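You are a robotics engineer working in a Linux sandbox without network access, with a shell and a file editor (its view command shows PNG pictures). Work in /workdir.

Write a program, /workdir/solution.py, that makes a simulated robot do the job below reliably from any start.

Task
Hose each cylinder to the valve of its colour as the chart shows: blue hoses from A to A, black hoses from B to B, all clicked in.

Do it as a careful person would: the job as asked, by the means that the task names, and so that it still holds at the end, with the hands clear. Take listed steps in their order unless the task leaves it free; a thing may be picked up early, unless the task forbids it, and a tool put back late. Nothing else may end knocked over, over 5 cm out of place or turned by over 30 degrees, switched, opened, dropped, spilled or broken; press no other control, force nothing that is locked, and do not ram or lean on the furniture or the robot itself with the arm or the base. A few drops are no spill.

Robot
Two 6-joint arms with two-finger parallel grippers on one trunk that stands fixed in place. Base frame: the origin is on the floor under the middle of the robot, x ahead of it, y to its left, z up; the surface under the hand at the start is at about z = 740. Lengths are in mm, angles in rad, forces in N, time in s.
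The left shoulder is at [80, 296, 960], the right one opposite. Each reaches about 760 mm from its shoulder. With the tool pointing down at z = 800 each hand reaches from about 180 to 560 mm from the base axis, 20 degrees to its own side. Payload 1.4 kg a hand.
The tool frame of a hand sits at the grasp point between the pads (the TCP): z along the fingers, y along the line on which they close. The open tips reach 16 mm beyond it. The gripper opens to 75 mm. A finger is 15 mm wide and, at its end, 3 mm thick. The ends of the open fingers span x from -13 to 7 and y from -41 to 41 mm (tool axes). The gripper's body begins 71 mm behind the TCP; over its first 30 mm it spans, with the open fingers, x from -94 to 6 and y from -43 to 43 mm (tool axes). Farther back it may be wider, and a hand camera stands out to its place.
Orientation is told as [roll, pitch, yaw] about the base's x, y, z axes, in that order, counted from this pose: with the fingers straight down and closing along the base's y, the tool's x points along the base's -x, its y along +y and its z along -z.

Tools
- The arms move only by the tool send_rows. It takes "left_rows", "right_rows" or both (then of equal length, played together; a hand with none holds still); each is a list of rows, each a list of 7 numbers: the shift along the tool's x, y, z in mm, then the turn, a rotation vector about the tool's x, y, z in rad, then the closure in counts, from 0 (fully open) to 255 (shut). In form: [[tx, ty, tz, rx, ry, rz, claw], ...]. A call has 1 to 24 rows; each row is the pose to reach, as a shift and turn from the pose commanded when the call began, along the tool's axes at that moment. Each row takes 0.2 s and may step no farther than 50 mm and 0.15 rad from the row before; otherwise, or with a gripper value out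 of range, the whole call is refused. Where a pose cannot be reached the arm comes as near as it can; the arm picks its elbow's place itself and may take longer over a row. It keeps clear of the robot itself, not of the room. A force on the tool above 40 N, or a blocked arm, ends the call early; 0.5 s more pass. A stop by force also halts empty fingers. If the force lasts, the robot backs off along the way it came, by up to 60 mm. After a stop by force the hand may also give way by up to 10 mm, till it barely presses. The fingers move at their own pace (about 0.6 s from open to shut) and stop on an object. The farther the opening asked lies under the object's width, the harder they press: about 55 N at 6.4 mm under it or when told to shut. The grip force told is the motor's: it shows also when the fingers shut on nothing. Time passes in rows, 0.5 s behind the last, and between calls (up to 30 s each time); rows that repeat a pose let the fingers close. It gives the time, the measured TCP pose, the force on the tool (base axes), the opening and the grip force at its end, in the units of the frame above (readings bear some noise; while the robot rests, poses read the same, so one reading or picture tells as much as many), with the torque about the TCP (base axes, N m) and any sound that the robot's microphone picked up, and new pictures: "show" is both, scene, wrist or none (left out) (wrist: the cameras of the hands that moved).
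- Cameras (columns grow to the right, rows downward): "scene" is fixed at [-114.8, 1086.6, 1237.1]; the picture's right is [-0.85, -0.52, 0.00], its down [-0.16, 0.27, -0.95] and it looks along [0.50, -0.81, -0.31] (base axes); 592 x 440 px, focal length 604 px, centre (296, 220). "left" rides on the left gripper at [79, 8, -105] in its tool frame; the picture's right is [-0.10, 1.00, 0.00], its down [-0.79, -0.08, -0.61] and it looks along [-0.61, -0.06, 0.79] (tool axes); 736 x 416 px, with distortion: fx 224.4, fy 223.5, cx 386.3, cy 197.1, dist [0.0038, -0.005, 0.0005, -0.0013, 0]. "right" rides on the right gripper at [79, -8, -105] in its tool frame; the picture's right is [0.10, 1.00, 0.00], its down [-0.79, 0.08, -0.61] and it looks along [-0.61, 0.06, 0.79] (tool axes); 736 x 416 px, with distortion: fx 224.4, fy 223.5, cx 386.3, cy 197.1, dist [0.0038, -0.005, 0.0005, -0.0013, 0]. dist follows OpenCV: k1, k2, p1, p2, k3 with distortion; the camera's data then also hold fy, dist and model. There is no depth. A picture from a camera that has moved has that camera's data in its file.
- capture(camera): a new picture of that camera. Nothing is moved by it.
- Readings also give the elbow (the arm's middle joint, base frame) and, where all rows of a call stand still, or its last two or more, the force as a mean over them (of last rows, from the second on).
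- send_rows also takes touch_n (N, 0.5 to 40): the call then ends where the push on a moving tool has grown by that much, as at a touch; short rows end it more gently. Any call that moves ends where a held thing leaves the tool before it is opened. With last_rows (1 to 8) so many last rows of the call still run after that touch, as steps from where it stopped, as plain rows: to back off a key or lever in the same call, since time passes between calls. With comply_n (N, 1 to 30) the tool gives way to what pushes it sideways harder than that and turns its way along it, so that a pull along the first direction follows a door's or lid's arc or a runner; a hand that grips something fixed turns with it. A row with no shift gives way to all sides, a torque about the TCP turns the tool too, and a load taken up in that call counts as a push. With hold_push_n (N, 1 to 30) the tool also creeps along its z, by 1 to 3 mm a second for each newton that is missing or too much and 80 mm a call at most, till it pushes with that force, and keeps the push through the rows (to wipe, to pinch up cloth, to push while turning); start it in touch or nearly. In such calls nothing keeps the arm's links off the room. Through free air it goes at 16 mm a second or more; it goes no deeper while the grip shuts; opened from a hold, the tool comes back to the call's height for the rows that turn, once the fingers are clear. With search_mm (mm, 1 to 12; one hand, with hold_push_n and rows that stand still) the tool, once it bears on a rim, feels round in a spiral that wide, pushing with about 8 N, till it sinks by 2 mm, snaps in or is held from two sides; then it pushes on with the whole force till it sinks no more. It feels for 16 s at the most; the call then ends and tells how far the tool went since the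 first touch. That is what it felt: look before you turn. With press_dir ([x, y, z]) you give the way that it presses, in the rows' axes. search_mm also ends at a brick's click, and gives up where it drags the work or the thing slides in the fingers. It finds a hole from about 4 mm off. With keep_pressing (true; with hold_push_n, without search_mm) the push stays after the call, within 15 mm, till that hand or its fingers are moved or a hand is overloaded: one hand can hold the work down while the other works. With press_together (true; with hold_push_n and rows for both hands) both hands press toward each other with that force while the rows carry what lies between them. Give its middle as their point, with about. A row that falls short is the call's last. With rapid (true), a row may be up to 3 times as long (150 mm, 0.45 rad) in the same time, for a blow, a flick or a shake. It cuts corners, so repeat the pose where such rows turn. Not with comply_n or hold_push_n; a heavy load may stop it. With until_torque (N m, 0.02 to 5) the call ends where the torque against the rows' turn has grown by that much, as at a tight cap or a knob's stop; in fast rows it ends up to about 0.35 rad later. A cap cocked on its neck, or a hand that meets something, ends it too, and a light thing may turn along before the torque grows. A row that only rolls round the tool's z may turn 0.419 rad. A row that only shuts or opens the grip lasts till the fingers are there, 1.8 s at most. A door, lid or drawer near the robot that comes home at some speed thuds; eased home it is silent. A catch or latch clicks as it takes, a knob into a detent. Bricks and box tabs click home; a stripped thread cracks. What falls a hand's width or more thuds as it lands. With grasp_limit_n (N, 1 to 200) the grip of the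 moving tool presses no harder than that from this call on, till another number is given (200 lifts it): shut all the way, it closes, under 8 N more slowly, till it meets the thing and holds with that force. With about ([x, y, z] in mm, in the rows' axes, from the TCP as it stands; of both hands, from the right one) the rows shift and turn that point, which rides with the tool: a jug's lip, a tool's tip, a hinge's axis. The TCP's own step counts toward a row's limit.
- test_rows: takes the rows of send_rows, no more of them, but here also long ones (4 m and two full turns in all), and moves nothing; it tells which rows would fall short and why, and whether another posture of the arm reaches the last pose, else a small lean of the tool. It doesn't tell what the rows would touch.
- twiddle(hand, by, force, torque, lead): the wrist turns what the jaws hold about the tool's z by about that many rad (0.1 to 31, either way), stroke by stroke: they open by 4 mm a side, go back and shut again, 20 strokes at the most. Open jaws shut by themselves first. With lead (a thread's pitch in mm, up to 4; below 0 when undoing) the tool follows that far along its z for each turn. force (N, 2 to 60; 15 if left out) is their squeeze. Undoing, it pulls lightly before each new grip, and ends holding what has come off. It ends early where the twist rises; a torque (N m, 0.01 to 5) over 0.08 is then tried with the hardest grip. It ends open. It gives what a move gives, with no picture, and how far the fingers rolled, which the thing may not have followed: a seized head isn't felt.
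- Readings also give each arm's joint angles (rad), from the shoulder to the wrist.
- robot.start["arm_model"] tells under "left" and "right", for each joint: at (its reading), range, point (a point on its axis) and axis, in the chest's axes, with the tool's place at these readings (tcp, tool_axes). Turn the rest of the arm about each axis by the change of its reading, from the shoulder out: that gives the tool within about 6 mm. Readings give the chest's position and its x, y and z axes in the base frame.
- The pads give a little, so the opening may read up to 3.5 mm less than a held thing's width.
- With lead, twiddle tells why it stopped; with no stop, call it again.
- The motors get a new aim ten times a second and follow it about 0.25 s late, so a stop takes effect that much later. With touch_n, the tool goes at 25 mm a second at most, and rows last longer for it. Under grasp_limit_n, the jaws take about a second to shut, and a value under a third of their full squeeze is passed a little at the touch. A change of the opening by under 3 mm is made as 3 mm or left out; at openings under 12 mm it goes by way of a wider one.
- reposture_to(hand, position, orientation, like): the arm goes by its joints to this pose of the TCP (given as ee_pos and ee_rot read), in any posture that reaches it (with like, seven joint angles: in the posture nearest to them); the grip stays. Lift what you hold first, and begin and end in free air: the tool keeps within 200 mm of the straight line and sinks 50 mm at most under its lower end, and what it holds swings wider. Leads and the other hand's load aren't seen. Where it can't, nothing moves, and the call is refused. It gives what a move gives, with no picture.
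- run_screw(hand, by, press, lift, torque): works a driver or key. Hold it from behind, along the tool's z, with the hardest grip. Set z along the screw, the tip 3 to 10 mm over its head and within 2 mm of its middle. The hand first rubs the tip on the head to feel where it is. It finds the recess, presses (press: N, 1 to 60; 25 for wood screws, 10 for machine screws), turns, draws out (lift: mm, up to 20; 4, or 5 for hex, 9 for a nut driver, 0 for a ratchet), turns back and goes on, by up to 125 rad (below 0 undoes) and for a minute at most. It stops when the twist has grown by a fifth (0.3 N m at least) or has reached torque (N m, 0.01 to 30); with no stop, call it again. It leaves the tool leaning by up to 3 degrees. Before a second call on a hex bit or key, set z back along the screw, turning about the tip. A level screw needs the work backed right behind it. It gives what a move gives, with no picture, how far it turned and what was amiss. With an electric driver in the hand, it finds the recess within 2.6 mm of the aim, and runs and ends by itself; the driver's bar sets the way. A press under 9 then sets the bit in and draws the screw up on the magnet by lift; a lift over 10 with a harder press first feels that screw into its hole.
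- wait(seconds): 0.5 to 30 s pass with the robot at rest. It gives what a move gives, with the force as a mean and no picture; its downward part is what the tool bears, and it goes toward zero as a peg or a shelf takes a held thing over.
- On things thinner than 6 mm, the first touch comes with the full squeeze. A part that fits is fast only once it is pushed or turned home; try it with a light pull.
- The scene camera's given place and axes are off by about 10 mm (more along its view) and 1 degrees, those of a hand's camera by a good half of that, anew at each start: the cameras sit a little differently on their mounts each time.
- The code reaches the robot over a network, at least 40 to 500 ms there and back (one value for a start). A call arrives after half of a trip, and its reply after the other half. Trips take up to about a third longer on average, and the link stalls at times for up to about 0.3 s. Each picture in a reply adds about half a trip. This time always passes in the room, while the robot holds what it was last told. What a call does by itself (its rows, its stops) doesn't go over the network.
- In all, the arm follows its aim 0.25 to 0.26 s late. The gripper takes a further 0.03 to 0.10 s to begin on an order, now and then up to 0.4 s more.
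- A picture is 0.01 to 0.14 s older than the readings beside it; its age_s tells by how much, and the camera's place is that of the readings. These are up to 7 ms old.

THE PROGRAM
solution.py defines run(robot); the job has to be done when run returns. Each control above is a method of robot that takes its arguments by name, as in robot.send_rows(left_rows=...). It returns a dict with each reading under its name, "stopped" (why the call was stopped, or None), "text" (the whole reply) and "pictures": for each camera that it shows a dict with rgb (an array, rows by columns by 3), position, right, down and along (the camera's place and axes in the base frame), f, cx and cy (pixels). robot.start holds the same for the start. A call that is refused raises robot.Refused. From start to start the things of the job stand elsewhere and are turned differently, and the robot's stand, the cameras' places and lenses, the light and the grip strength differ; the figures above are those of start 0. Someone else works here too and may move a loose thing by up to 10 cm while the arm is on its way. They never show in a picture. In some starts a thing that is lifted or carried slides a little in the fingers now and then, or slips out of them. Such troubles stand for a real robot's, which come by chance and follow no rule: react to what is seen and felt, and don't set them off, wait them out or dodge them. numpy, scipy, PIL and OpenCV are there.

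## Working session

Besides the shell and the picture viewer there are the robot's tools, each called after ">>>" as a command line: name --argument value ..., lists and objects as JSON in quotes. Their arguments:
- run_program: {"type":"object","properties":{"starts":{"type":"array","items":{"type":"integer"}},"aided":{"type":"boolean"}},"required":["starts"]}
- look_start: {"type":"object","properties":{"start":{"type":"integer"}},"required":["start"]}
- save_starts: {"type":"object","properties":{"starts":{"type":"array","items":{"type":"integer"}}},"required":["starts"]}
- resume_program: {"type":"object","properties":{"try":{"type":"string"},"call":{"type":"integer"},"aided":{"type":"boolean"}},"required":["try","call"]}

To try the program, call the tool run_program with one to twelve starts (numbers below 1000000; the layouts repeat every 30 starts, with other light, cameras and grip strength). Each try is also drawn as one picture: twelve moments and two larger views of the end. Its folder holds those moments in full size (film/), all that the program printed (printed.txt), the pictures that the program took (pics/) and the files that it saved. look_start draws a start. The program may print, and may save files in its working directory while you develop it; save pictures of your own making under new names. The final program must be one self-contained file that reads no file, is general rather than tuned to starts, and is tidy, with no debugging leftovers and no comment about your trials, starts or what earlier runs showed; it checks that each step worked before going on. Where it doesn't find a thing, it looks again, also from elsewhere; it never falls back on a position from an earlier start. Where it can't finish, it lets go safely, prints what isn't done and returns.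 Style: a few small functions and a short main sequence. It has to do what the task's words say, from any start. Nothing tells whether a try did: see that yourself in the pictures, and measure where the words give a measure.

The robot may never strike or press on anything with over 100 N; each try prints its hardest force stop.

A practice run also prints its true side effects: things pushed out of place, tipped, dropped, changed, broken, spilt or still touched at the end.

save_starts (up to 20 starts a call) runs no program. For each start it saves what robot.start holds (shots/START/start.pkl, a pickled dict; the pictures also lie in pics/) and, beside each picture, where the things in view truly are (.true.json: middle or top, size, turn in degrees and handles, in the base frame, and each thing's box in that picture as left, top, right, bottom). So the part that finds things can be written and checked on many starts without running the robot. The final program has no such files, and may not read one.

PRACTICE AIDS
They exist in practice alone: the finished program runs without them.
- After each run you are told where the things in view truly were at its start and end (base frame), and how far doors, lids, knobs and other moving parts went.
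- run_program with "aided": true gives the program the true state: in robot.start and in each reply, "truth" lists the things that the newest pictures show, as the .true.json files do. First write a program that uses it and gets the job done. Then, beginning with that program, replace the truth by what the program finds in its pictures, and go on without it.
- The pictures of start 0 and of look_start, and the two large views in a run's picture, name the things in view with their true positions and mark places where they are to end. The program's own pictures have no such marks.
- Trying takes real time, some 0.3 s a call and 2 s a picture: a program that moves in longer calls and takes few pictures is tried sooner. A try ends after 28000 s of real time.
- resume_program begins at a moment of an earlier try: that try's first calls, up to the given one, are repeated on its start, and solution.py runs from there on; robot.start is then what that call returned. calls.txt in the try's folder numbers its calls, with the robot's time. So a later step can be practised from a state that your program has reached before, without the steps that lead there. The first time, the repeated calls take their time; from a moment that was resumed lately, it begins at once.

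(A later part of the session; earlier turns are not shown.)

```bash
cd /workdir/dev; cat e_exp.py t126.py; python3 t126.py 062 | cut -c1-220; for s in 307 152; do grep -E "^ *[0-9.]* *(pulse|take|drag|MISHAP)|pulse|take |drag" /workdir/runs/062_start$s/notes.txt | cut -c1-230; echo; done
```

```text
_push_home = Plugging.push_home
FORCED = [2]
def push_home(self):
    if FORCED[0] > 0:
        FORCED[0] -= 1
        ok = self.snap()
        dbg('FORCED', self.arm.side, ok)
        return False
    return _push_home(self)
Plugging.push_home = push_home
_find = find_standing
def find_standing(arm, plate, colour, spot, tilt):
    plug = _find(arm, plate, colour, spot, tilt)
    arm.other.view(); tell(arm.robot, colour)
    return plug


def run(robot):
    plate = learn_plate(make_arms(robot))
    steps = plan(plate, plate.wanted())
    keep('cal', st=state(plate)); dbg('plate', plate.place, plate.rms, len(plate.sightings))
    for hose, stances in steps:
        if hose == (1, 11):
            plate.hoses.append((0, 10))
            connect(plate, hose, stances)
            dbg('DONE', hose, hose in plate.hoses)
TLIMIT=480
import sys,glob,re
def nums(s): return [float(x) for x in re.findall(r'-?\d+\.?\d*',s)]
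for d in sorted(glob.glob('/workdir/runs/%s_start*'%sys.argv[1])):
    o=['']
    for l in open(d+'/notes.txt'):
        V=[nums(x) for x in re.findall(r'\[([^]]*)\]',l)[1:]]
        if 'lifted' in l: o.append('\n    apart%s'%V[0])
        if '] take ' in l: o.append('TAKE y%.0f t%.0f/%.0f w%s'%(V[0][1],V[1][0]*57,V[1][1]*57,l.split()[-1]))
        if '   T ' in l:
            t=[m for m in re.findall(r'\(\[(\d+), (-?\d+), (\d+)\], (\d+)\)',l) if int(m[2])<770]
            if t and not o[-1].startswith('true'): o.append('true%s,%s@%s'%(t[0][0],t[0][1],t[0][3]))
        if '] drag ' in l: o.append('%s z%.1f R%s'%(l.split()[3][0],V[0][2],l.split()[-1]))
        if '] pulse ' in l: o.append('*' if 'True' in l else '.')
        if 'MISHAP' in l and 'did not go' not in l: o.append('!'+l.split('MISHAP')[1].strip()[-22:])
        if 'DONE' in l: o.append(l.split()[-1]+l.split()[1])
    print(d[-3:],*o)
123  true259,-16@13 
    apart[57.0, -45.0] true259,-16@13 TAKE y-9 t8/10 w13.4 l z0.6 R6.5 * true247,-25@16 
    apart[66.0, -70.0] true247,-25@16 TAKE y-16 t5/13 w12.2 l z-0.6 R4.6 . * true260,-24@15 
    apart[60.0, -73.0] true260,-24@15 TAKE y-14 t8/13 w11.8 l z1.0 R7.0 * r z-1.4 R5.1 . * True550s]
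152  true235,-13@15 
    apart[59.0, -45.0] true235,-13@15 TAKE y-8 t6/11 w13.4 l z-0.1 R3.8 . . . . . true228,-25@22 
    apart[61.0, -67.0] true228,-25@22 TAKE y-18 t10/13 w13.4 l z0.0 R4.5 * true228,-24@22 
    apart[63.0, -69.0] true228,-24@22 TAKE y-18 t11/13 w12.0 l z-0.1 R3.4 . . . . . ![-0.147 -3.767 -5.153]
158  true235,-4@12 
    apart[66.0, -48.0] true235,-4@12 TAKE y-5 t4/11 w13.6 l z-0.2 R5.7 * true236,-20@19 
    apart[69.0, -64.0] true236,-20@19 TAKE y-24 t7/13 w13.3 l z-1.3 R4.4 . * true240,-20@21 
    apart[66.0, -63.0] true240,-20@21 TAKE y-23 t9/13 w13.4
160  true233,-11@14 
    apart[61.0, -47.0] true233,-11@14 TAKE y-9 t6/10 w13.5 l z-0.3 R5.7 . * true229,-27@19 
    apart[63.0, -63.0] true229,-27@19 TAKE y-24 t5/13 w13.6 l z-0.2 R4.3 . * true230,-29@19 
    apart[64.0, -61.0] true230,-29@19 TAKE y-27 t7/13 w13.5 l z-0.6 R3.7 . . * r z-2.3 R5.1 * True531s]
164  true276,-19@14 
    apart[-59.0, -41.0] true276,-19@14 TAKE y-13 t-6/11 w13.3 l z-0.0 R5.5 * 
    apart[-47.0, -90.0] true267,-4@12 TAKE y3 t-4/13 w13.2 l z0.8 R5.9 . * 
    apart[-54.0, -96.0] true284,1@12 TAKE y8 t-1/13 w13.4 l z0.7 R4.3 . . . . . l z-0.9 R2.7 . .
166  true268,-4@11 
    apart[-61.0, -44.0] true268,-4@11 TAKE y-8 t-6/11 w13.3 l z0.0 R6.8 . * true268,-16@11 
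    apart[-60.0, -68.0] true268,-16@11 TAKE y-21 t-6/13 w13.3 l z-0.1 R7.7 *
170  true277,-12@14 
    apart[-60.0, -43.0] true277,-12@14 TAKE y-8 t-4/11 w13.3 l z-0.1 R5.4 * 
    apart[-58.0, -78.0] true276,-14@16 TAKE y-10 t-5/13 w13.0 l z0.2 R4.0 . . . . . 
    apart[-50.0, -99.0] true271,8@12 TAKE y13 t-3/13 w11.9 l z0.6 R5.2 . . * r z-1.6 R5.6 * True536s]
183  true255,-18@13 
    apart[64.0, -43.0] true255,-18@13 TAKE y-9 t5/11 w13.6 l z0.6 R6.3 * true252,-33@15 
    apart[66.0, -64.0] true252,-33@15 TAKE y-24 t7/13 w13.3 l z0.5 R6.4 * true257,-34@15 
    apart[62.0, -64.0] true257,-34@15 TAKE y-23 t9/13 w13.6 l z1.0 R7.9 . . * r z-1.1 R5.6 * True532s]
188  true238,-1@13 
    apart[62.0, -50.0] true238,-1@13 TAKE y-4 t5/10 w13.3 l z-0.1 R5.1 * true238,-19@17 
    apart[62.0, -66.0] true238,-20@17 TAKE y-21 t7/13 w13.3 l z-0.6 R5.5 * true234,-17@19 
    apart[68.0, -69.0] true234,-17@19 TAKE y-21 t6/13 w13.3
202  true258,-4@13 
    apart[60.0, -47.0] true258,-4@13 TAKE y-6 t8/11 w12.0 l z0.0 R5.2 . . . true258,-20@20 
    apart[57.0, -66.0] true258,-20@20 TAKE y-22 t10/13 w12.0 l z0.5 R5.2 . * true251,-18@18 
    apart[61.0, -68.0] true251,-18@18 TAKE y-19 t8/13 w12.0 l z0.4 R5.2 . * r z-2.2 R6.1 * True466s]
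204  true281,-13@17 
    apart[-58.0, -39.0] true281,-13@17 TAKE y-15 t-8/11 w13.2 l z-1.9 R3.7 . * true285,-15@15 
    apart[-59.0, -73.0] true285,-15@15 TAKE y-16 t-5/13 w13.5 l z-2.2 R3.4 . * true284,-8@14 
    apart[-60.0, -78.0] true284,-8@14 TAKE y-8 t-3/14 w13.5 l z-0.5 R4.8 * r z-1.7 R6.2 * True450s]
307  true267,-20@13 
    apart[-56.0, -40.0] true267,-20@13 TAKE y-12 t-7/11 w13.7 l z-0.2 R6.0 . . . . . true260,3@9 
    apart[-47.0, -99.0] true260,3@9 TAKE y13 t-3/14 w0.0 !s missed the free plug true252,-29@18 
    apart[-26.0, -67.0] true252,-29@18 TAKE y-22 t-12/13 w13.3 l z0.6 R5.1 . . . . . true277,-20@18 
    apart[-30.0, -78.0] true277,-20@18 TAKE y-12 t-11/13 w13.7 l z-0.2 R3.2 . . . . . l z-0.3 R3.1 . .
[73 142s] take left [265.  -12.5 740.6] axis [-0.126  0.186 -0.974] miss [-0.11 -0.85 -1.12  0.01  0.   -0.  ] -0.05 13.7
[94 170s] drag left 59 hole -1.6 [ 4.4 -2.7 -0.2] 3.0:[ 1.2 -2.4 -0.6] 3.0:[-1.1  0.  -0.9] 3.0:[-1.3  0.2 -1.3] press 4.0 side -0.0 upright 6.0
[95 172s] pulse left 0.7 22+6 [-2.2 -1.6 -5.7] [-1.1 -1.3 -6.4] sunk 6.6 False
[97 175s] pulse left -2.5 14+6 [-0.9 -1.4 -6.1] [-0.7 -0.7 -5.9] sunk 6.1 False
[99 180s] pulse left 3.8 22+5 [-0.7 -2.3 -5.6] [-0.9 -1.3 -6.1] sunk 6.4 False
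[101 184s] pulse left 7.0 22+4 [-0.8 -2.4 -6.2] [-0.7 -2.4 -6.3] sunk 6.6 False
[103 188s] pulse left -5.6 14+0 [-0.8 -1.2 -6.3] [-1.5 -3.  -7.3] sunk 7.5 False
[166 272s] take left [258.1  12.9 739.9] axis [-0.056  0.238 -0.97 ] miss [ 2.16 -1.66  0.85  0.01  0.01 -0.  ] 0.0 0.0
[189 316s] take left [248.  -22.1 741.4] axis [-0.218  0.228 -0.949] miss [-0.99 -0.63  0.42  0.   -0.01 -0.  ] -0.05 13.3
[212 345s] drag left 59 hole -3.4 [ 6.2 -3.2  0.6] 3.0:[ 2.1 -2.9  0.5] 3.0:[-0.  -2.5  0.6] 3.0:[-4.5  0.6 -1.5] 3.0:[-4.6  0.9 -0.7] press 4.0 side -0.2 upright 5.1
[213 347s] pulse left 0.7 22+5 [-3.   0.6 -4.4] [-2.4  1.1 -6. ] sunk 6.7 False
[215 350s] pulse left -2.5 16+6 [-2.1 -0.  -6.2] [-1.8 -0.2 -6.1] sunk 6.8 False
[217 355s] pulse left 3.8 22+4 [-1.8 -0.7 -5.9] [-1.9 -0.5 -6. ] sunk 6.7 False
[219 359s] pulse left 7.0 22+3 [-1.8 -0.6 -5.7] [-2.1  0.1 -5.8] sunk 6.5 False
[221 364s] pulse left -5.6 14+0 [-2.2 -0.5 -6.2] [-2.  -0.7 -6.2] sunk 6.9 False
[284 448s] take left [274.2 -11.9 741.5] axis [-0.188  0.228 -0.955] miss [-0.48 -1.08  0.21  0.01 -0.01 -0.  ] -0.08 13.7
[303 473s] drag left 59 hole -1.5 [ 4.9 -1.9 -0.2] 3.0:[-2.2 -0.3 -1.5] 3.0:[-2.4 -0.1 -1.6] press 4.0 side 0.0 upright 3.2
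[304 475s] pulse left 0.7 22+5 [-0.9 -1.5 -3. ] [-0.1 -0.6 -4.7] sunk 4.9 False
[306 479s] pulse left -2.5 16+5 [-0.3 -0.6 -4.8] [-0.2 -0.9 -5.2] sunk 5.5 False
[308 482s] pulse left -5.6 14+0 [-0.3 -1.1 -5.2] [-0.  -1.9 -5.5] sunk 5.7 False
[310 487s] pulse left 3.8 22+4 [-0.3 -2.2 -5.2] [-0.3 -2.1 -5.2] sunk 5.5 False
[312 491s] pulse left 7.0 22+3 [-0.2 -1.9 -5.2] [-0.1 -2.1 -4.8] sunk 5.0 False
[327 511s] drag left 59 hole -1.2 [ 5.  -0.7 -0.3] 3.0:[-1.5 -0.3 -1.5] 3.0:[-2.1  0.3 -1.8] 3.5:[-2.3  0.4 -1.7] press 4.0 side -0.2 upright 3.1
[328 513s] pulse left -2.8 16+6 [-0.5 -1.3 -2.6] [ 0.3 -0.7 -2. ] sunk 2.4 False
[330 516s] pulse left -5.9 14+0 [-0.1 -0.5 -1.8] [-0.4  0.5 -2.1] sunk 2.5 False

[75 159s] take left [231.8  -7.8 741.2] axis [ 0.106  0.188 -0.976] miss [-0.85  1.17  0.06 -0.   -0.    0.  ] 0.05 13.4
[94 188s] drag left 59 hole -1.8 [ 5.6 -0.4 -0.1] 3.0:[ 4.1 -0.6 -0.1] 3.5:[ 0.4 -0.5 -1.2] 3.5:[ 0.4 -0.5 -1.4] press 4.0 side 0.3 upright 3.8
[95 191s] pulse left 0.7 25+5 [ 2.8 -1.7 -3.6] [ 3.4 -2.  -4.5] sunk 4.8 False
[97 195s] pulse left -2.5 22+6 [ 3.2 -2.  -4.4] [ 3.1 -2.6 -5.4] sunk 5.7 False
[99 199s] pulse left -5.6 14+0 [ 3.2 -1.7 -5.2] [ 3.3  0.8 -4.5] sunk 4.8 False
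[101 205s] pulse left 3.8 27+6 [ 3.3 -2.9 -5.5] [ 3.5 -3.3 -5.7] sunk 5.9 False
[103 210s] pulse left 7.0 28+5 [ 3.3 -2.8 -5.7] [ 2.9 -2.  -5.9] sunk 6.2 False
[165 302s] take left [226.6 -18.3 740.4] axis [ 0.168  0.234 -0.958] miss [-0.69  1.76  0.98 -0.01  0.   -0.  ] 0.1 13.4
[184 331s] drag left 59 hole -2.1 [ 5.7 -0.1  0. ] 3.0:[ 5.1 -0.1  0. ] 3.5:[ 0.  -0.6 -0.4] 3.5:[ 0.2 -0.5 -1.1] press 4.0 side 0.2 upright 4.5
[185 334s] pulse left 0.7 25+5 [ 0.1 -2.  -4.1] [ 0.5 -3.5 -8.5] sunk 9.0 True
[257 440s] take left [226.9 -18.  740.4] axis [ 0.187  0.23  -0.955] miss [-0.45  1.71  0.31 -0.   -0.    0.01] 0.1 12.0
[274 468s] drag left 59 hole -1.7 [ 4.5  1.3 -0.1] 3.0:[ 1.  -0.3 -0.8] 3.0:[ 1.1 -0.3 -1.6] press 4.0 side 0.1 upright 3.4
[275 470s] pulse left 0.7 25+5 [ 4.7 -1.3 -3.3] [ 5.5 -2.8 -4. ] sunk 4.2 False
[277 475s] pulse left -2.5 22+5 [ 5.4 -2.2 -3.9] [ 5.5 -2.7 -4.2] sunk 4.3 False
[279 480s] pulse left 3.8 27+6 [ 5.2 -2.8 -4.7] [ 6.2 -2.6 -5.2] sunk 5.3 False
[281 485s] pulse left 7.0 28+5 [ 6.2 -2.7 -5.5] [ 6.2 -2.2 -5. ] sunk 5.1 False
[283 490s] pulse left -5.6 14+5 [ 8.1 -2.7 -4.1] [ 8.4 -0.7 -4. ] sunk 4.1 False
```

```bash
cd /workdir/dev; cat f_fetch.py | head -120; cat final.py
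```

```text
# ---------------------------------------------------------------- fetching a hose from the table

PICK_SLANT = np.radians(56)
LEG_GAP = 62.0  # between the plugs of a hose at rest
# The way of a hand that lays down a hose held by its bend, as mm toward the plugs and up: the legs stay taut.
LAYING = ((0, 200), (210, 200), (190, 175), (110, 155), (45, 110), (12, 55), (0, 10))


class NoHose(Mishap):
    """Both hands have searched the table in vain."""


class Grip:
    """A plug between the fingers: its pose in the tool frame, and the side to which its hose bends."""

    def __init__(self, plug, bend, give=0.0):
        plug[1, 3] = 0
        self.plug, self.first, self.bend, self.fits = plug, plug, bend, 0
        self.give = give  # how far it may have given way toward the fingertips
        self.gap, self.fresh = LEG_GAP, not give  # of its hose's legs; whether the hose is still as it lay

    @property
    def slant(self):
        """The angle between the plug and the fingers."""
        return np.arctan2(self.plug[0, 0], self.plug[2, 0])

    def check(self, arm, view):
        """Corrects the plug's place by its outline, unless a hose hides it."""
        side = unit(np.cross(self.first[:3, 0], (self.first - arm.eye())[:3, 3]))
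        fits = outline_fits(view, arm.tool @ self.first, arm.tool[:3, :3] @ side, arm.width)
        if fits.max() > 0.31:
            self.fits = self.fits / 2 + fits - 0.01 * abs(np.arange(len(fits))[:, None] / 4 - 10)
            along, across = np.array(np.unravel_index(self.fits.argmax(), fits.shape)) / 4 - [10, 4]
            self.plug = shift(across * side) @ self.first @ shift(along, 0, 0)
        self.quality='q%.2f%s'%(fits.max(),(inv(self.first)@self.plug)[:2,3].round(1)) #dbg


def grasp(plug, slant, depth, along=-24.0, roll=0.0):
    """Tool pose(s) with the camera on the nipple's side and the plug's axis so deep past the TCP."""
    return plug @ turn(0, roll) @ shift(along, 0, 0) @ aim([0, 0, 0], np.pi, slant - np.pi / 2) @ shift(0, 0, -depth)


def heading_of(plug):
    return np.arctan2(plug[1, 0], plug[0, 0])


def level(heading):
    return np.stack([np.cos(heading), np.sin(heading), 0 * heading], -1)


def trace_hose(view, tube, plug, steps=44):
    """Follows a lying hose from its plug round the bend: points 7 mm apart, and its heading at each."""
    turns = np.arange(-4, 5) * 0.09
    points, headings = apply(plug, [[[COLLAR, 0, -3.5]]]), np.full((1, 1), heading_of(plug) + np.pi)
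    scores = np.zeros(1)
    for k in range(steps):
        ahead = headings[:, -1:] + turns
        spots = points[:, -1:] + 7 * level(ahead)
        gain = scores[:, None] + view.sample(spots, tube) - (1.5 if 14 <= k < 34 else 8) * turns ** 2
        old, new = np.unravel_index(np.argsort(-gain, None)[:400], gain.shape)
        points, headings = np.c_["1", points[old], spots[old, new, None]], np.c_[headings[old], ahead[old, new]]
        scores = gain[old, new]
    return points[0], headings[0]


class Look:
    """A picture of the table with its lying plugs of one colour, and maps of such hose and of bare mat."""

    def __init__(self, view, colour, centre, half):
        maps, disc = materials(view, colour), cv2.getStructuringElement(cv2.MORPH_ELLIPSE, (13, 13))
        on_mat = ramp(cv2.morphologyEx(maps[..., MAT], cv2.MORPH_CLOSE, disc), 0.8, 1)
        line = ramp(cv2.morphologyEx(np.log(blur(view.rgb[..., 1], 0.8) + 4), cv2.MORPH_BLACKHAT, disc), 0.08, 0.33)
        self.view, self.bare = view, np.minimum(maps[..., MAT], 1 - line)
        self.tube = blur(maps[..., TUBE] if colour == "blue" else np.maximum(line, maps[..., TUBE]) * on_mat, 1.0)
        found = find_plugs([view], [maps], centre, half, 0.6)[:10]
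        self.plugs = [refine_plug([view], [maps], plug, flat_on_table) for _, plug in found]
        self.hoses = []

    def clutter(self, plug):
        """Square millimetres of other things where the fingers come down beside a plug."""
        across = np.outer([-1, 1], np.arange(12, 21, 2))
        return 4 * ramp(1 - beside(self.view, self.bare, plug, *choices(np.arange(-60, -19, 2), across)), 0.4, 0.8).sum()


class Lying:
    """A hose on the table, traced in a picture from one of its plugs."""

    def __init__(self, look, plug):
        view, self.look, self.plug, self.clutter = look.view, look, plug, look.clutter(plug)
        self.points, self.headings = trace_hose(view, look.tube, plug)
        turned = self.headings[32] - self.headings[0]
        self.bend, self.seen = np.sign(turned), view.sample(self.points, look.tube) > 0.35
        self.whole = abs(turned) > 1.0 and self.seen[:33].mean() > 0.8
        self.neat = self.whole and 1.9 < abs(turned) < 3.45 and abs(self.headings[14] - self.headings[0]) < 1.1
        gaps = np.outer([-1, 1], 5 + norm(plug[:3, 3] - view.T[:3, 3]) / 50 + np.array([0, 4, 8])).reshape(6, 1, 1)
        self.alone = view.sample(self.points + gaps * level(self.headings + np.pi / 2), look.bare).min(0) > 0.35
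        self.crossed = (~self.alone).sum() > 3
        self.cost = plug[0, 3] + 2 * min(self.clutter, 100) + 300 * (1 - self.alone.mean()) + 150 * (not self.neat)

    def crosses(self, other):
        """Whether its trace cuts that of another hose."""
        gaps = norm(self.points[:, None] - other.points)
        cuts = (gaps < 5) & (abs(np.sin(self.headings[:, None] - other.headings)) > 0.4) & self.seen[:, None] & other.seen
        return other.whole and cuts.any() and (gaps.min(1) < 15).mean() < 0.6

    def shared(self):
        """Which of its points lie on the traces of more than two plugs: there two hoses look like one."""
        return sum((norm(self.points[:, None] - other.points).min(1) < 9) & other.whole for other in self.look.hoses) > 2


def pick_poses(plug):
    """Poses to look at a lying plug closely, to hover over it and to grip it."""
    return np.stack([grasp(plug @ shift(back, 0, up), PICK_SLANT, 16.5, -19) for back, up in ((-55, 22), (0, 22), (0, 0))], -3)


def pick_room(arm, plate, plug):
    return arm.room(pick_poses(plug), plate.boxes[1:]).min(-1)

"""Builds the tidy, self-contained solution.py from the sources."""
import re, sys, ast
parts = "a_geom b_kin c_arm d_plate e_plugs f_fetch g_take h_insert i_main".split()
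text = open("head.txt").read() + "".join(open(p + ".py").read() for p in parts)
out = []
for line in text.split("\n"):
    s = line.strip()
    if s.endswith("#dbg") or re.match(r"(dbg|keep|tell)\(", s) or re.match(r"(if|for) .*: dbg\(", s):
        continue
    out.append(line.replace("pass  # print", 'print("Mishap:", mishap)'))
text = "\n".join(out)
text = text.replace("    finish(plate, steps)\n\n\ndef finish(plate, steps):\n", "")
text = text.rstrip() + "\n"
ast.parse(text)
for word in ("dbg", "keep(", "tell(", "TLIMIT", "truth", "pickle", "open('", "robot_time"):
    assert word not in text, word
open(sys.argv[1] if len(sys.argv) > 1 else "../solution.py", "w").write(text)
print(len(text.split("\n")), "lines; longest", max(map(len, text.split("\n"))))
```

```bash
cd /workdir/dev; cat c_arm.py b_kin.py; cat t125.py; grep -h "plan" /workdir/runs/062_start*/notes.txt | cut -c1-200
```

```text
# Balls (x, y, z, radius) that cover an arm, in the frames of the elbow, the wrist and the tool.
ELBOW_BALLS = np.array([[115, 0, 0, 48], [185, 0, 0, 48]])
WRIST_BALLS = np.array([[0, 0, 0, 48], [0, 0, -70, 35], [36, 0, -70, 35], [73, 0, -70, 35]])
TOOL_BALLS = np.array([[-44, 0, -166, 35], [-44, 0, -120, 38], [-75, 30, -85, 20], [-75, -30, -85, 20],
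                       [-15, 30, -85, 20], [-15, -30, -85, 20], [-85, 40, -62, 8], [-85, -40, -62, 8],
                       [-20, 0, -35, 26], [0, 0, 0, 14], [45, 0, -122, 10], [90, 0, -116, 18]])
RADII = np.r_[ELBOW_BALLS, WRIST_BALLS, TOOL_BALLS][:, 3]


class Box:
    """An obstacle between two corners, which are given in the frame T."""

    def __init__(self, low, high, T=np.eye(4)):
        self.low, self.high, self.into = low, high, inv(T)

    def gap(self, points):
        c = apply(self.into, points)
        return norm(c - np.clip(c, self.low, self.high))


TRUNK = [Box([-500, -500, 700], [157, 500, 930]), Box([20, 250, 900], [125, 345, 1010]), Box([20, -345, 900], [125, -250, 1010])]


class Mishap(Exception):
    """A step did not work."""


class Arm:
    """One arm; poses are true ones, as far as the calibration knows them."""

    def __init__(self, robot, side):
        self.robot, self.side, self.other = robot, side, None
        self.sign = 1 if side == "left" else -1
        self.base = np.array(robot.start["arm_model"][side]["point"][0]) * [1, 1, 0] + robot.start["chest position"]
        self.error = np.zeros(12)  # six joint offsets, then the camera's shift and turn on its mount
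        self.claw, self.grip = 0, None
        self.note(robot.start)
        self.command = self.read
        picture = robot.start["pictures"][side]
        axes = Rotation.from_matrix(np.transpose([picture[k] for k in ("right", "down", "along")]))
        self.mount = inv(self.read) @ pose(axes.as_matrix(), picture["position"])

    def note(self, reply):
        self.reply = reply
        axes = Rotation.from_euler("xyz", reply[self.side + "_ee_rot"]).as_matrix()
        self.read = pose(axes, reply[self.side + "_ee_pos"]) @ DOWN
        self.q = joints(self.base, self.read)
        self.width = reply[self.side + "_grip_width"]
        self.force = np.array(reply[self.side + "_wrist_force"])

    def tool_at(self, q, error=None):
        error = self.error if error is None else error
        return frames(self.base, q + error[:6])[-1]

    def eye(self, error=None):
        """The camera's pose in the tool frame."""
        return twist((self.error if error is None else error)[6:]) @ self.mount

    @property
    def tool(self):
        return self.tool_at(self.q)

    def joints_for(self, T):
        return joints(self.base, T) - self.error[:6]

    def as_read(self, T):
        return frames(self.base, np.clip(self.joints_for(T), *LIMITS.T))[-1]

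    def aims(self, T, tip, force):
        """What the soft joints have to be told so that they hold pose(s) T while the tip exerts a force."""
        q = self.joints_for(T)
        work = (self.tool_at(q[..., None, :] + 1e-4 * np.eye(7, 6)) @ tip)[..., :3, 3] @ force
        return q + (work[..., :6] - work[..., 6:]) / 1e-4 / STIFFNESS

    def heading(self, p):
        return np.arctan2(p[1] - self.base[1], p[0] - self.base[0])

    def balls(self, T):
        elbow, wrist = frames(self.base, np.clip(joints(self.base, T), *LIMITS.T))[1:3]
        return np.concatenate([apply(elbow, ELBOW_BALLS[:, :3]), apply(wrist, WRIST_BALLS[:, :3]), apply(T, TOOL_BALLS[:, :3])], -2)

    def room(self, T, boxes=(), other=None):
        """Millimetres left at pose(s) T to the other arm, the trunk and the boxes; a joint limit counts alike."""
        mine, theirs = self.balls(T), self.other.balls(self.other.tool if other is None else other)
        gaps = [(norm(mine[..., None, :] - theirs) - RADII).min(-1)]
        gaps += [box.gap(mine) for box in (*TRUNK, *boxes)]
        return np.minimum((np.min(gaps, 0) - RADII).min(-1), 200 * slack(self.joints_for(T)))

    def view(self):
        return View(self.robot.capture(camera=self.side)["pictures"][self.side], self.tool @ self.eye())

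    def line(self, *goals, step=40.0, angle=0.12):
        poses = [self.command]
        for T in goals:
            poses += between(poses[-1], self.as_read(T), step, angle)
        return poses[1:] + poses[-1:]

    def move(self, *goals, step=40.0):
        """Straight moves through the goals."""
        drive({self: self.line(*goals, step=step)})

    def arc(self, stops):
        """Poses through the stops along which all joints turn evenly."""
        q = np.clip(self.joints_for(np.array(stops)), *LIMITS.T)
        return self.tool_at(np.concatenate([np.linspace(a, b, int(abs(b - a).max() * 150) + 2) for a, b in zip(q, q[1:])]))

    def stay(self):
        """A move that is cut short leaves the commanded pose in doubt; this sets it to what the arm reads."""
        position, orientation, like = (self.reply[self.side + name] for name in ("_ee_pos", "_ee_rot", "_joint angles"))
        self.command = self.read
        with suppress(self.robot.Refused):
            self.robot.reposture_to(hand=self.side, position=position, orientation=orientation, like=like)
            dbg('  stay', self.side) #dbg

    def travel(self, goal, boxes, step=35.0):
        """Goes to a far pose, over the top where the direct way has too little room."""
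        start, best = self.tool, None
        enough = min(25, *self.room(np.array([start, goal]), boxes) - 3)
        for a, b in ((0, 0), (50, 0), (0, 50), (50, 50), (110, 50), (50, 110), (110, 110), (170, 110), (110, 170)):
            path = self.arc([start, shift(0, 0, a) @ start, shift(0, 0, b) @ goal, goal])
            room = min(self.room(path[::4], boxes).min(), enough)
            if best is None or room > best[0]:
                best = room, path
        if best[0] < enough: dbg('TIGHT travel', self.side, best[0], enough)
        poses = [self.command]
        for T in self.as_read(best[1]):
            d = untwist(inv(poses[-1]) @ T)
            if norm(d[:3]) > step or norm(d[3:]) > step / 300:
                poses.append(T)
        drive({self: poses[1:] + [self.as_read(goal)] * 2})

    def best_of(self, poses, cost, boxes, least=10):
        """Index of the cheapest pose that has room, or None; each row of poses has to have room as a whole."""
        room = self.room(poses, boxes).reshape(len(poses), -1).min(1)
        cost = np.where(room > least, cost - np.minimum(room, least + 25), np.inf)
        return cost.argmin() if np.isfinite(cost.min()) else None

    def near(self, T, boxes, least=15):
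        """The pose nearest to T that has room."""
        x, y, z, lean, roll = choices(*[(0, -30, 30, -60, 60, -100, 100)] * 2, (0, -25, 25, -50, 50), (0, -0.2, 0.2), (0, -0.2, 0.2))
        poses = shift(np.c_[x, y, z]) @ T @ turn(1, lean) @ turn(0, roll)
        best = self.best_of(poses, 2 * norm(np.c_[x, y, z, 200 * lean, 250 * roll]), boxes, least)
        if best is None:
            raise Mishap("the " + self.side + " hand has no room where it has to go")
        return poses[best]

    def settle(self, goal, within=0.7, tries=4):
        """Takes out what the soft joints leave between the goal and the tool."""
        for _ in range(tries):
            miss = untwist(inv(self.tool) @ goal)
            if norm(miss[:3]) < within and norm(miss[3:]) < 0.02:
                break
            target = self.command @ twist(miss)
            drive({self: [target] * 2})

    def creep(self, goal):
        """Goes in short steps; where something holds the hand back, it gives way again. Tells whether it got there."""
        steps = len(between(self.command, self.as_read(goal), 11, 0.11))
        way = np.linspace(joints(self.base, self.command), joints(self.base, self.as_read(goal)), steps + 1)
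        poses = frames(self.base, way)[-1]
        lags = [] #dbg
        for last, T in zip(poses, poses[1:]):
            drive({self: [T]})
            lags.append('%.0f/%.0f' % (norm((self.read - T)[:3, 3]), self.force[2])) #dbg
            if norm((self.read - T)[:3, 3]) > 20 or self.force[2] < -7.5:
                drive({self: [last]})
                dbg('  held', self.side, *lags)
                return False
        if max(int(l.split('/')[0]) for l in lags) > 11: dbg('  crept', self.side, *lags)
        return True

    def open(self, width):
        self.claw = int(np.clip(round(255 * (1 - width / 75)), 0, 255))
        drive({self: [self.command] * 2})


def drive(plan, pressing=False):
    """Plays each arm's poses, as the readings count them."""
    plan = {arm: [T for A, B in zip([arm.command, *poses], poses) for T in between(A, B, 48, 0.145)]
            for arm, poses in plan.items()}
    length, arm = max(map(len, plan.values())), next(iter(plan))
    robot, both = arm.robot, (arm, arm.other)
    for start in range(0, length, 24):
        part = {arm: [poses[k * len(poses) // length] for k in range(start, min(start + 24, length))]
                for arm, poses in plan.items()}
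        rows = {arm.side + "_rows": [[*map(float, untwist(inv(arm.command) @ T)), arm.claw] for T in poses]
                for arm, poses in part.items()}
        try:
            reply = robot.send_rows(**rows)
        except robot.Refused as refusal:
            raise Mishap("a move was refused: " + str(refusal))
        cut = reply["stopped"] or "out of reach" in reply["text"]
        for arm in both:
            arm.note(reply)
            if reply["stopped"] or cut and arm in part:
                arm.stay()
            elif arm in part:
                arm.command = part[arm][-1]
        for arm in both:
            if arm.grip and arm.width < 9:
                arm.grip = None
                raise Mishap("a plug slipped out of the " + arm.side + " hand")
        if reply["stopped"] and not pressing:
            raise Mishap("a move was stopped: " + reply["stopped"])
        if cut:
            return


def make_arms(robot):
    left, right = Arm(robot, "left"), Arm(robot, "right")
    left.other, right.other = right, left
    return left, right


# ---------------------------------------------------------------- kinematics

SHOULDER_OUT, UPPER_ARM, FOREARM, WRIST = 20.0, 264.0, 252.24, 74.0
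FLANGE = shift(-44.0, 0, -166.3) @ DOWN
STIFFNESS = np.array([80, 80, 80, 10, 10, 10]) * 1000.0  # of the joints, N mm per rad
LIMITS = np.array([[-2.5, 2.5], [-1.53, 2.05], [-1.5, 1.24], [-2.86, 0.2], [-1.53, 1.53], [-2.05, 2.05]])


def frames(base, q):
    """Frames at the shoulder, the elbow, the two wrist joints and the tool."""
    q = np.moveaxis(np.asarray(q, float), -1, 0)
    shoulder = shift(base) @ turn(2, q[0]) @ shift(SHOULDER_OUT, 0, 0) @ turn(1, q[1])
    elbow = shoulder @ shift(0, 0, UPPER_ARM) @ turn(1, q[2])
    wrist = elbow @ shift(FOREARM, 0, 0) @ turn(1, q[3])
    hand = wrist @ shift(0, 0, -WRIST) @ turn(0, q[4]) @ turn(2, q[5])
    return shoulder, elbow, wrist, hand, hand @ FLANGE


def joints(base, T):
    """Joint angles for tool pose(s); the farther out of reach, the more the elbow comes out beyond its limit."""
    hand = shift(-base) @ T @ inv(FLANGE)
    heading = np.arctan2(hand[..., 1, 3], hand[..., 0, 3])
    M = turn(2, -heading) @ hand
    pitch = np.arctan2(M[..., 0, 2], M[..., 2, 2])
    r = M[..., 0, 3] - SHOULDER_OUT + WRIST * np.sin(pitch)
    z = M[..., 2, 3] + WRIST * np.cos(pitch)
    stretch = (r * r + z * z - UPPER_ARM ** 2 - FOREARM ** 2) / (2 * UPPER_ARM * FOREARM)
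    bend = np.arccos(np.clip(stretch, -1, 1))
    lift = np.arctan2(r, z) - np.arctan2(FOREARM * np.sin(bend), UPPER_ARM + FOREARM * np.cos(bend))
    elbow = bend - np.pi / 2
    return np.stack([heading, lift, elbow - 2 * np.maximum(stretch - 1, 0), pitch - lift - elbow,
                     -np.arcsin(np.clip(M[..., 1, 2], -1, 1)), np.arctan2(M[..., 1, 0], M[..., 1, 1])], -1)


def shaken(q, strokes):
    """Joint angles that swing about q, less and less, and end there: that shakes the friction out.

    A straight arm would read the swings as a great force, so it swings less."""
    swings = np.linspace(0.010, 0.003, strokes) * (-1) ** np.arange(strokes)
    return q + np.r_[swings, 0][:, None] * np.clip((q[2] + np.pi / 2) / 0.6, 0.3, 1)


def slack(q):
    """How far the joint nearest to a limit is from it."""
    return np.minimum(q - LIMITS[:, 0], LIMITS[:, 1] - q).min(-1)
import sys,glob,re,numpy as np
def nums(s): return [float(x) for x in re.findall(r'-?\d+\.?\d*',s)]
R=[]
for run in sys.argv[1].split(','):
  for d in sorted(glob.glob('/workdir/runs/%s_start*'%run)):
    fresh={'left':None,'right':None}
    for l in open(d+'/notes.txt'):
        m=re.search(r'STEP \((\d+), (\d+)\)',l)
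        if m: hose=int(m[1]),int(m[2])
        m=re.search(r'\] (take|drag|pulse|land) (left|right)',l)
        if not m: continue
        s=m[2]
        if m[1]=='take': fresh[s]=dict(port=hose[s=='right'],p=[],n=0); R.append(fresh[s]); continue
        c=fresh[s]
        if c is None: continue
        V=[nums(x) for x in re.findall(r'\[([^]]*)\]',l)[1:]]
        if m[1]=='land':
            c['n']+=1
            if c['n']>1: fresh[s]=None
        if m[1]=='drag': c['z']=V[0][2]; c['drop']=V[-1][0]; c['sunk']=nums(l)[-1]
        if m[1]=='pulse':
            c['p'].append((nums(l.split(s)[1])[0],'True' in l))
            if 'True' in l: fresh[s]=None
R=[c for c in R if 'z' in c]
for name,sel in (('port1',lambda c:c['port']==1),('others',lambda c:c['port']!=1)):
  for lo,hi in ((-9,-0.4),(-0.4,0),(0,0.4),(0.4,0.8),(0.8,1.2),(1.2,9)):
    S=[c for c in R if sel(c) and lo<=c['z']<hi]
    from collections import Counter
    print(name,lo,hi,len(S),'sunk %.1f'%np.mean([c['sunk'] for c in S]) if S else '',sorted(Counter(('%+.0f'%c['p'][-1][0] if c['p'] and c['p'][-1][1] else 'X' if c['p'] else 'noseat') for c in S).items()))
[46 86s] plan 9,7 0@-90/0@90 | 8,6 11@-65/294@55[-30,30] | 5,3 112@-80[-30,-30]/0@90 | 0,10 0@-90/305@80[0,-32] | 1,11 223@-35[-30,-30]/1@80 | 4,2 86@-55[-30,30]/318@35[-30,30] |
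[41 81s] plan 9,7 0@-90/0@90 | 8,6 11@-65/294@55[-30,30] | 5,3 112@-80[-30,-30]/0@90 | 0,10 0@-90/305@80[0,-32] | 1,11 429@-55[-30,-30]/1@80 | 4,2 86@-55[-30,30]/355@55[-30,30] |
[38 74s] plan 9,7 0@-90/0@90 | 8,6 11@-65/294@55[-30,30] | 5,3 112@-80[-30,-30]/0@90 | 0,10 0@-90/305@80[0,-32] | 1,11 429@-55[-30,-30]/1@80 | 4,2 86@-55[-30,30]/355@55[-30,30] |
[43 81s] plan 9,7 0@-90/0@90 | 8,6 11@-65/294@55[-30,30] | 5,3 112@-80[-30,-30]/0@90 | 0,10 0@-90/305@80[0,-32] | 1,11 429@-55[-30,-30]/1@80 | 4,2 86@-55[-30,30]/355@55[-30,30] |
[41 67s] plan 9,7 0@-90/0@90 | 8,6 11@-65/294@55[-30,30] | 5,3 112@-80[-30,-30]/0@90 | 0,10 0@-90/305@80[0,-32] | 1,11 429@-55[-30,-30]/1@80 | 4,2 86@-55[-30,30]/355@55[-30,30] |
[41 76s] plan 9,7 0@-90/0@90 | 8,6 11@-65/294@55[-30,30] | 5,3 112@-80[-30,-30]/0@90 | 4,2 42@-55/294@55[-30,30] | 0,10 23@-90/305@80[0,-32] | 1,11 382@-50[-30,-30]/1@80 |
[41 76s] plan 9,7 0@-90/0@90 | 8,6 11@-65/294@55[-30,30] | 5,3 112@-80[-30,-30]/0@90 | 0,10 0@-90/305@80[0,-32] | 1,11 429@-55[-30,-30]/1@80 | 4,2 86@-55[-30,30]/355@55[-30,30] |
[43 80s] plan 9,7 0@-90/0@90 | 8,6 11@-65/294@55[-30,30] | 5,3 112@-80[-30,-30]/0@90 | 0,10 0@-90/305@80[0,-32] | 1,11 223@-35[-30,-30]/1@80 | 4,2 86@-55[-30,30]/318@35[-30,30] |
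[38 72s] plan 9,7 0@-90/0@90 | 8,6 11@-65/294@55[-30,30] | 5,3 112@-80[-30,-30]/0@90 | 0,10 0@-90/305@80[0,-32] | 1,11 429@-55[-30,-30]/1@80 | 4,2 86@-55[-30,30]/355@55[-30,30] |
[41 70s] plan 9,7 0@-90/0@90 | 8,6 11@-65/294@55[-30,30] | 5,3 112@-80[-30,-30]/0@90 | 0,10 0@-90/325@80[-30,-30] | 1,11 223@-35[-30,-30]/1@80 | 4,2 86@-55[-30,30]/318@35[-30,30] |
[39 68s] plan 9,7 0@-90/0@90 | 8,6 11@-65/294@55[-30,30] | 5,3 112@-80[-30,-30]/0@90 | 4,2 42@-55/294@55[-30,30] | 0,10 23@-90/305@80[0,-32] | 1,11 572@-60*[-30,-30]/1@80 |
[41 72s] plan 9,7 0@-90/0@90 | 8,6 11@-65/294@55[-30,30] | 5,3 112@-80[-30,-30]/0@90 | 0,10 0@-90/305@80[0,-32] | 1,11 429@-55[-30,-30]/1@80 | 4,2 86@-55[-30,30]/355@55[-30,30] |
```

```bash
cd /workdir/dev; grep -H "] pulse " /workdir/runs/062_start*/notes.txt | sed 's/.*start//; s/.notes.txt:/ /' | awk '{print $1,$5,$6,$7,$(NF-1),$NF}' | awk '{a[$1]=a[$1]" | "substr($2,1,1)$3" "$4" "$5 ($6=="True"?"*":"")} END{for(k in a) print k,a[k]}' | sort
```

```text
123  | l0.7 25+4 11.2* | l0.7 25+4 5.5 | l-2.5 26+6 9.9* | l0.7 25+4 11.5* | r0.7 25+0 6.3 | r-2.5 26+0 11.0*
152  | l0.7 25+5 4.8 | l-2.5 22+6 5.7 | l-5.6 14+0 4.8 | l3.8 27+6 5.9 | l7.0 28+5 6.2 | l0.7 25+5 9.0* | l0.7 25+5 4.2 | l-2.5 22+5 4.3 | l3.8 27+6 5.3 | l7.0 28+5 5.1 | l-5.6 14+5 4.1
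158  | l0.7 25+5 9.8* | l0.7 25+5 5.3 | l-2.5 25+6 8.8*
160  | l0.7 25+6 6.5 | l-2.5 22+4 10.4* | l0.7 25+6 5.8 | l-2.5 22+4 10.0* | l0.7 25+6 4.4 | l-2.5 22+4 5.2 | l-5.6 22+5 9.5* | r0.7 25+0 9.8*
164  | l0.7 25+5 10.2* | l0.7 25+5 7.4 | l-2.5 22+6 11.6* | l0.7 25+5 6.4 | l-2.5 22+5 8.0 | l-5.6 14+6 7.7 | l-8.8 14+0 7.9 | l3.8 28+6 8.1 | l2.4 25+4 2.8 | l-0.7 26+6 3.8
166  | l0.7 25+6 8.8 | l-2.5 22+4 12.2* | l0.7 25+6 11.8*
170  | l0.7 25+6 9.7* | l0.7 25+6 5.4 | l-2.5 19+6 6.2 | l-5.6 14+0 5.6 | l3.8 22+3 6.1 | l7.0 28+6 6.4 | l0.7 25+6 7.0 | l-2.5 16+6 8.6 | l-5.6 14+0 10.8* | r0.7 25+0 10.6*
183  | l0.7 25+4 10.8* | l0.7 25+4 10.9* | l0.7 25+5 8.2 | l-2.5 25+6 8.4 | l3.8 27+5 11.6* | r0.7 25+0 11.2*
188  | l0.7 25+5 10.0* | l0.7 25+5 9.2*
202  | l0.7 25+5 5.7 | l-2.5 25+6 6.6 | l-5.6 22+3 7.1 | l0.7 25+5 6.9 | l-2.5 25+6 11.5* | l0.7 25+5 7.1 | l-2.5 25+6 11.7* | r0.7 25+0 10.6*
204  | l0.7 25+2 4.9 | l-2.5 26+3 8.6* | l0.7 25+2 4.0 | l-2.5 26+3 7.7* | l0.7 25+2 9.4* | r0.7 25+0 10.6*
307  | l0.7 22+6 6.6 | l-2.5 14+6 6.1 | l3.8 22+5 6.4 | l7.0 22+4 6.6 | l-5.6 14+0 7.5 | l0.7 22+5 6.7 | l-2.5 16+6 6.8 | l3.8 22+4 6.7 | l7.0 22+3 6.5 | l-5.6 14+0 6.9 | l0.7 22+5 4.9 | l-2.5 16+5 5.5 | l-5.6 14+0 5.7 | l3.8 22+4 5.5 | l7.0 22+3 5.0 | l-2.8 16+6 2.4 | l-5.9 14+0 2.5
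```

```bash
cd /workdir/dev; cat restore.py t120.py all.sh x_help.py; sed -n 1,200p d_plate.py | grep -n "PORTS\|class Plate\|solid\|boxes\|def arch" 
```

```text
# usage: restore.py RUN CALL  -> x_state.py with the last state kept up to that call
from view import *
d,n=sys.argv[1],int(sys.argv[2]); L=load(d)
rec=[r for r in L if 'st' in r and r['n']<=n][-1]; st=rec['st']
G={}; exec(open('a_geom.py').read(),G)
for r in L:
    if r.get('call')=='send_rows' and rec['n']<r['n']<=n:
        for i,s in enumerate(('left','right')):
            if s+'_rows' in r['kw']: st['cmd'][i]=st['cmd'][i]@G['twist'](r['kw'][s+'_rows'][-1])
def lit(v):
    if isinstance(v,np.ndarray): return 'np.array(%r)'%v.tolist()
    if isinstance(v,(list,tuple)): return '['+','.join(map(lit,v))+']'
    if isinstance(v,dict): return '{'+','.join('%r:%s'%(k,lit(x)) for k,x in v.items())+'}'
    if isinstance(v,np.generic): return repr(v.item())
    return repr(v)
claw={}
for r in L:
    if r.get('call')=='send_rows' and r['n']<=n:
        for s in('left','right'):
            if s+'_rows' in r['kw']: claw[s]=r['kw'][s+'_rows'][-1][6]
open('x_state.py','w').write('ST=%s\nCLAW=%r\n'%(lit(st),claw)+'''
def restore(robot):
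    robot.start=dict(robot.wait(seconds=0.5),arm_model=MODEL); robot.start['pictures']={s:robot.capture(camera=s)['pictures'][s] for s in('left','right')}
    arms=make_arms(robot); plate=Plate(arms); plate.place=ST['place']
    for a,e,m in zip(arms,ST['err'],ST['mount']):
        a.error=e; a.mount=m; a.claw=CLAW[a.side]
    plate.chart=ST.get('chart',plate.chart)
    plate.colours=[ST['colours']]; plate.rms=0
    for a,c in zip(arms,ST.get('cmd',[])): a.command=c
    for a,g in zip(arms,ST.get('grip',[])): a.grip=g and Grip(g['plug'],g['bend'])
    plate.hoses=[tuple(h) for h in ST['hoses']]
    return plate
''')
from off import *
o=Off(sys.argv[1],sys.argv[2]); colour=sys.argv[3]; ims=[]
for grp in sys.argv[4:]:
    ns=list(map(int,grp.split(','))); views=[o.view(n)[1] for n in ns]; arm=o.view(ns[-1])[0]
    spot=np.array([arm.tool[0,3],0,740])
    maps=[materials(v,colour) for v in views]
    found=find_plugs(views,maps,spot,95,0.35,np.radians([7,15,25,35,45]),(0,2*np.pi))
    print(ns,'spot',spot)
    soft=[blur(m,0.8) for m in maps]
    for sc,p in found[:3]:
        print('  ',round(sc,2),p[:3,3],'axis',p[:3,0],[round(float(likeness(v,m,p[None],True)[0]),2) for v,m in zip(views,soft)])
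    def lifted(plug): return plug[2, 3] - plug_at(0, 0, 0, np.arccos(np.clip(-plug[2, 0], -1, 1)))[2, 3]
    def prior(plug):
        more = arm.sign * plug[1, 0] - STANDING_TILT
        return [lifted(plug) / 1.2, more / (0.1 if more > 0 else 0.01)]
    def free(plug): return [lifted(plug)/3]
    P=[]
    for _,plug in found[:1]:
        for pr in (prior,free):
            p=refine_plug(views,maps,refine_plug(views,maps,plug,pr,40),pr,40); P.append(p)
            print('   refined',pr.__name__,p[:3,3],'axis',p[:3,0],'lifted %.1f'%lifted(p))
    for v in views:
        c=v.project(P[0][:3,3]) if P else np.array([380,150]); k=4
        M=np.array([[k,0,-k*(c[0]-60)],[0,k,-k*(c[1]-25)]],float)
        im=cv2.warpAffine(np.ascontiguousarray(np.uint8(np.clip(v.rgb*1.5,0,255))[...,::-1]),M,(480,400),flags=cv2.INTER_CUBIC)
        for p,col in zip(P,((0,0,255),(0,255,255))):
            for q in v.project(apply(p,[[x,0,0] for x in (0,-10,-30,-38)])): cv2.circle(im,tuple(np.int32(M@np.r_[q,1])),2,col,-1)
        ims.append(im)
mont(ims,'/workdir/v/m.png',3)
#!/bin/bash
cd /workdir/dev; ./build.sh a_geom.py b_kin.py c_arm.py d_plate.py e_plugs.py f_fetch.py g_take.py h_insert.py i_main.py x_help.py "$@"


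def state(plate):
    return dict(place=plate.place.copy(),err=[a.error.copy() for a in plate.arms],mount=[a.mount for a in plate.arms],q=[a.q for a in plate.arms],w=[a.width for a in plate.arms],cmd=[a.command for a in plate.arms],
      grip=[a.grip and dict(plug=a.grip.plug.copy(),bend=a.grip.bend) for a in plate.arms],hoses=list(plate.hoses),chart=plate.chart,colours=np.nanmedian(plate.colours,0))
def things(robot,name): return [t for t in robot.truth or [] if t['name']==name]
def tell(robot,col):
    if robot.truth: dbg('   T',*[(np.array(t['centre'],int).tolist(),t.get('tilt')) for t in robot.truth if t['name']==col+' hose plug' and t['centre'][2]>748])
def look(plate,arm,col,tag=''):
    keep('look',st=state(plate),side=arm.side,what=tag); v=arm.view(); dbg('look',tag,arm.side,arm.tool[:3,3].round(1),arm.width); tell(arm.robot,col); return v
TLIMIT=1e9
def robot_time(): return REC[0].t
def wrap(angle): return (angle + np.pi) % (2 * np.pi) - np.pi
7:PORTS = np.array([[x, y, 0.0] for x in (-56, 0, 56) for y in (119, 67, -21, -116)])
47:    found, model = grid[peaks] @ [1, 1j, 0], PORTS @ [1, 1j, 0]
67:    for i, port in enumerate(PORTS):
90:        return np.r_[(view.project(PORTS[ports], T @ twist(x)) - pixels).ravel() / 0.12, x[:3] / mm, x[3:] / rad]
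94:def arch(hose, sway=0.0):
96:    a, b = PORTS[list(hose)]
102:class Plate:
113:    def solid(self):
119:    def boxes(self):
120:        """The same, and boxes round the hoses that are plugged in."""
121:        return self.solid + [Box(arch(hose).min(0) - 12, arch(hose).max(0) + [12, 12, 0], self.T) for hose in self.hoses]
184:        arm.travel(goal, plate.boxes)
196:            arm.travel(aim(p, yaw, lean), plate.boxes)
```

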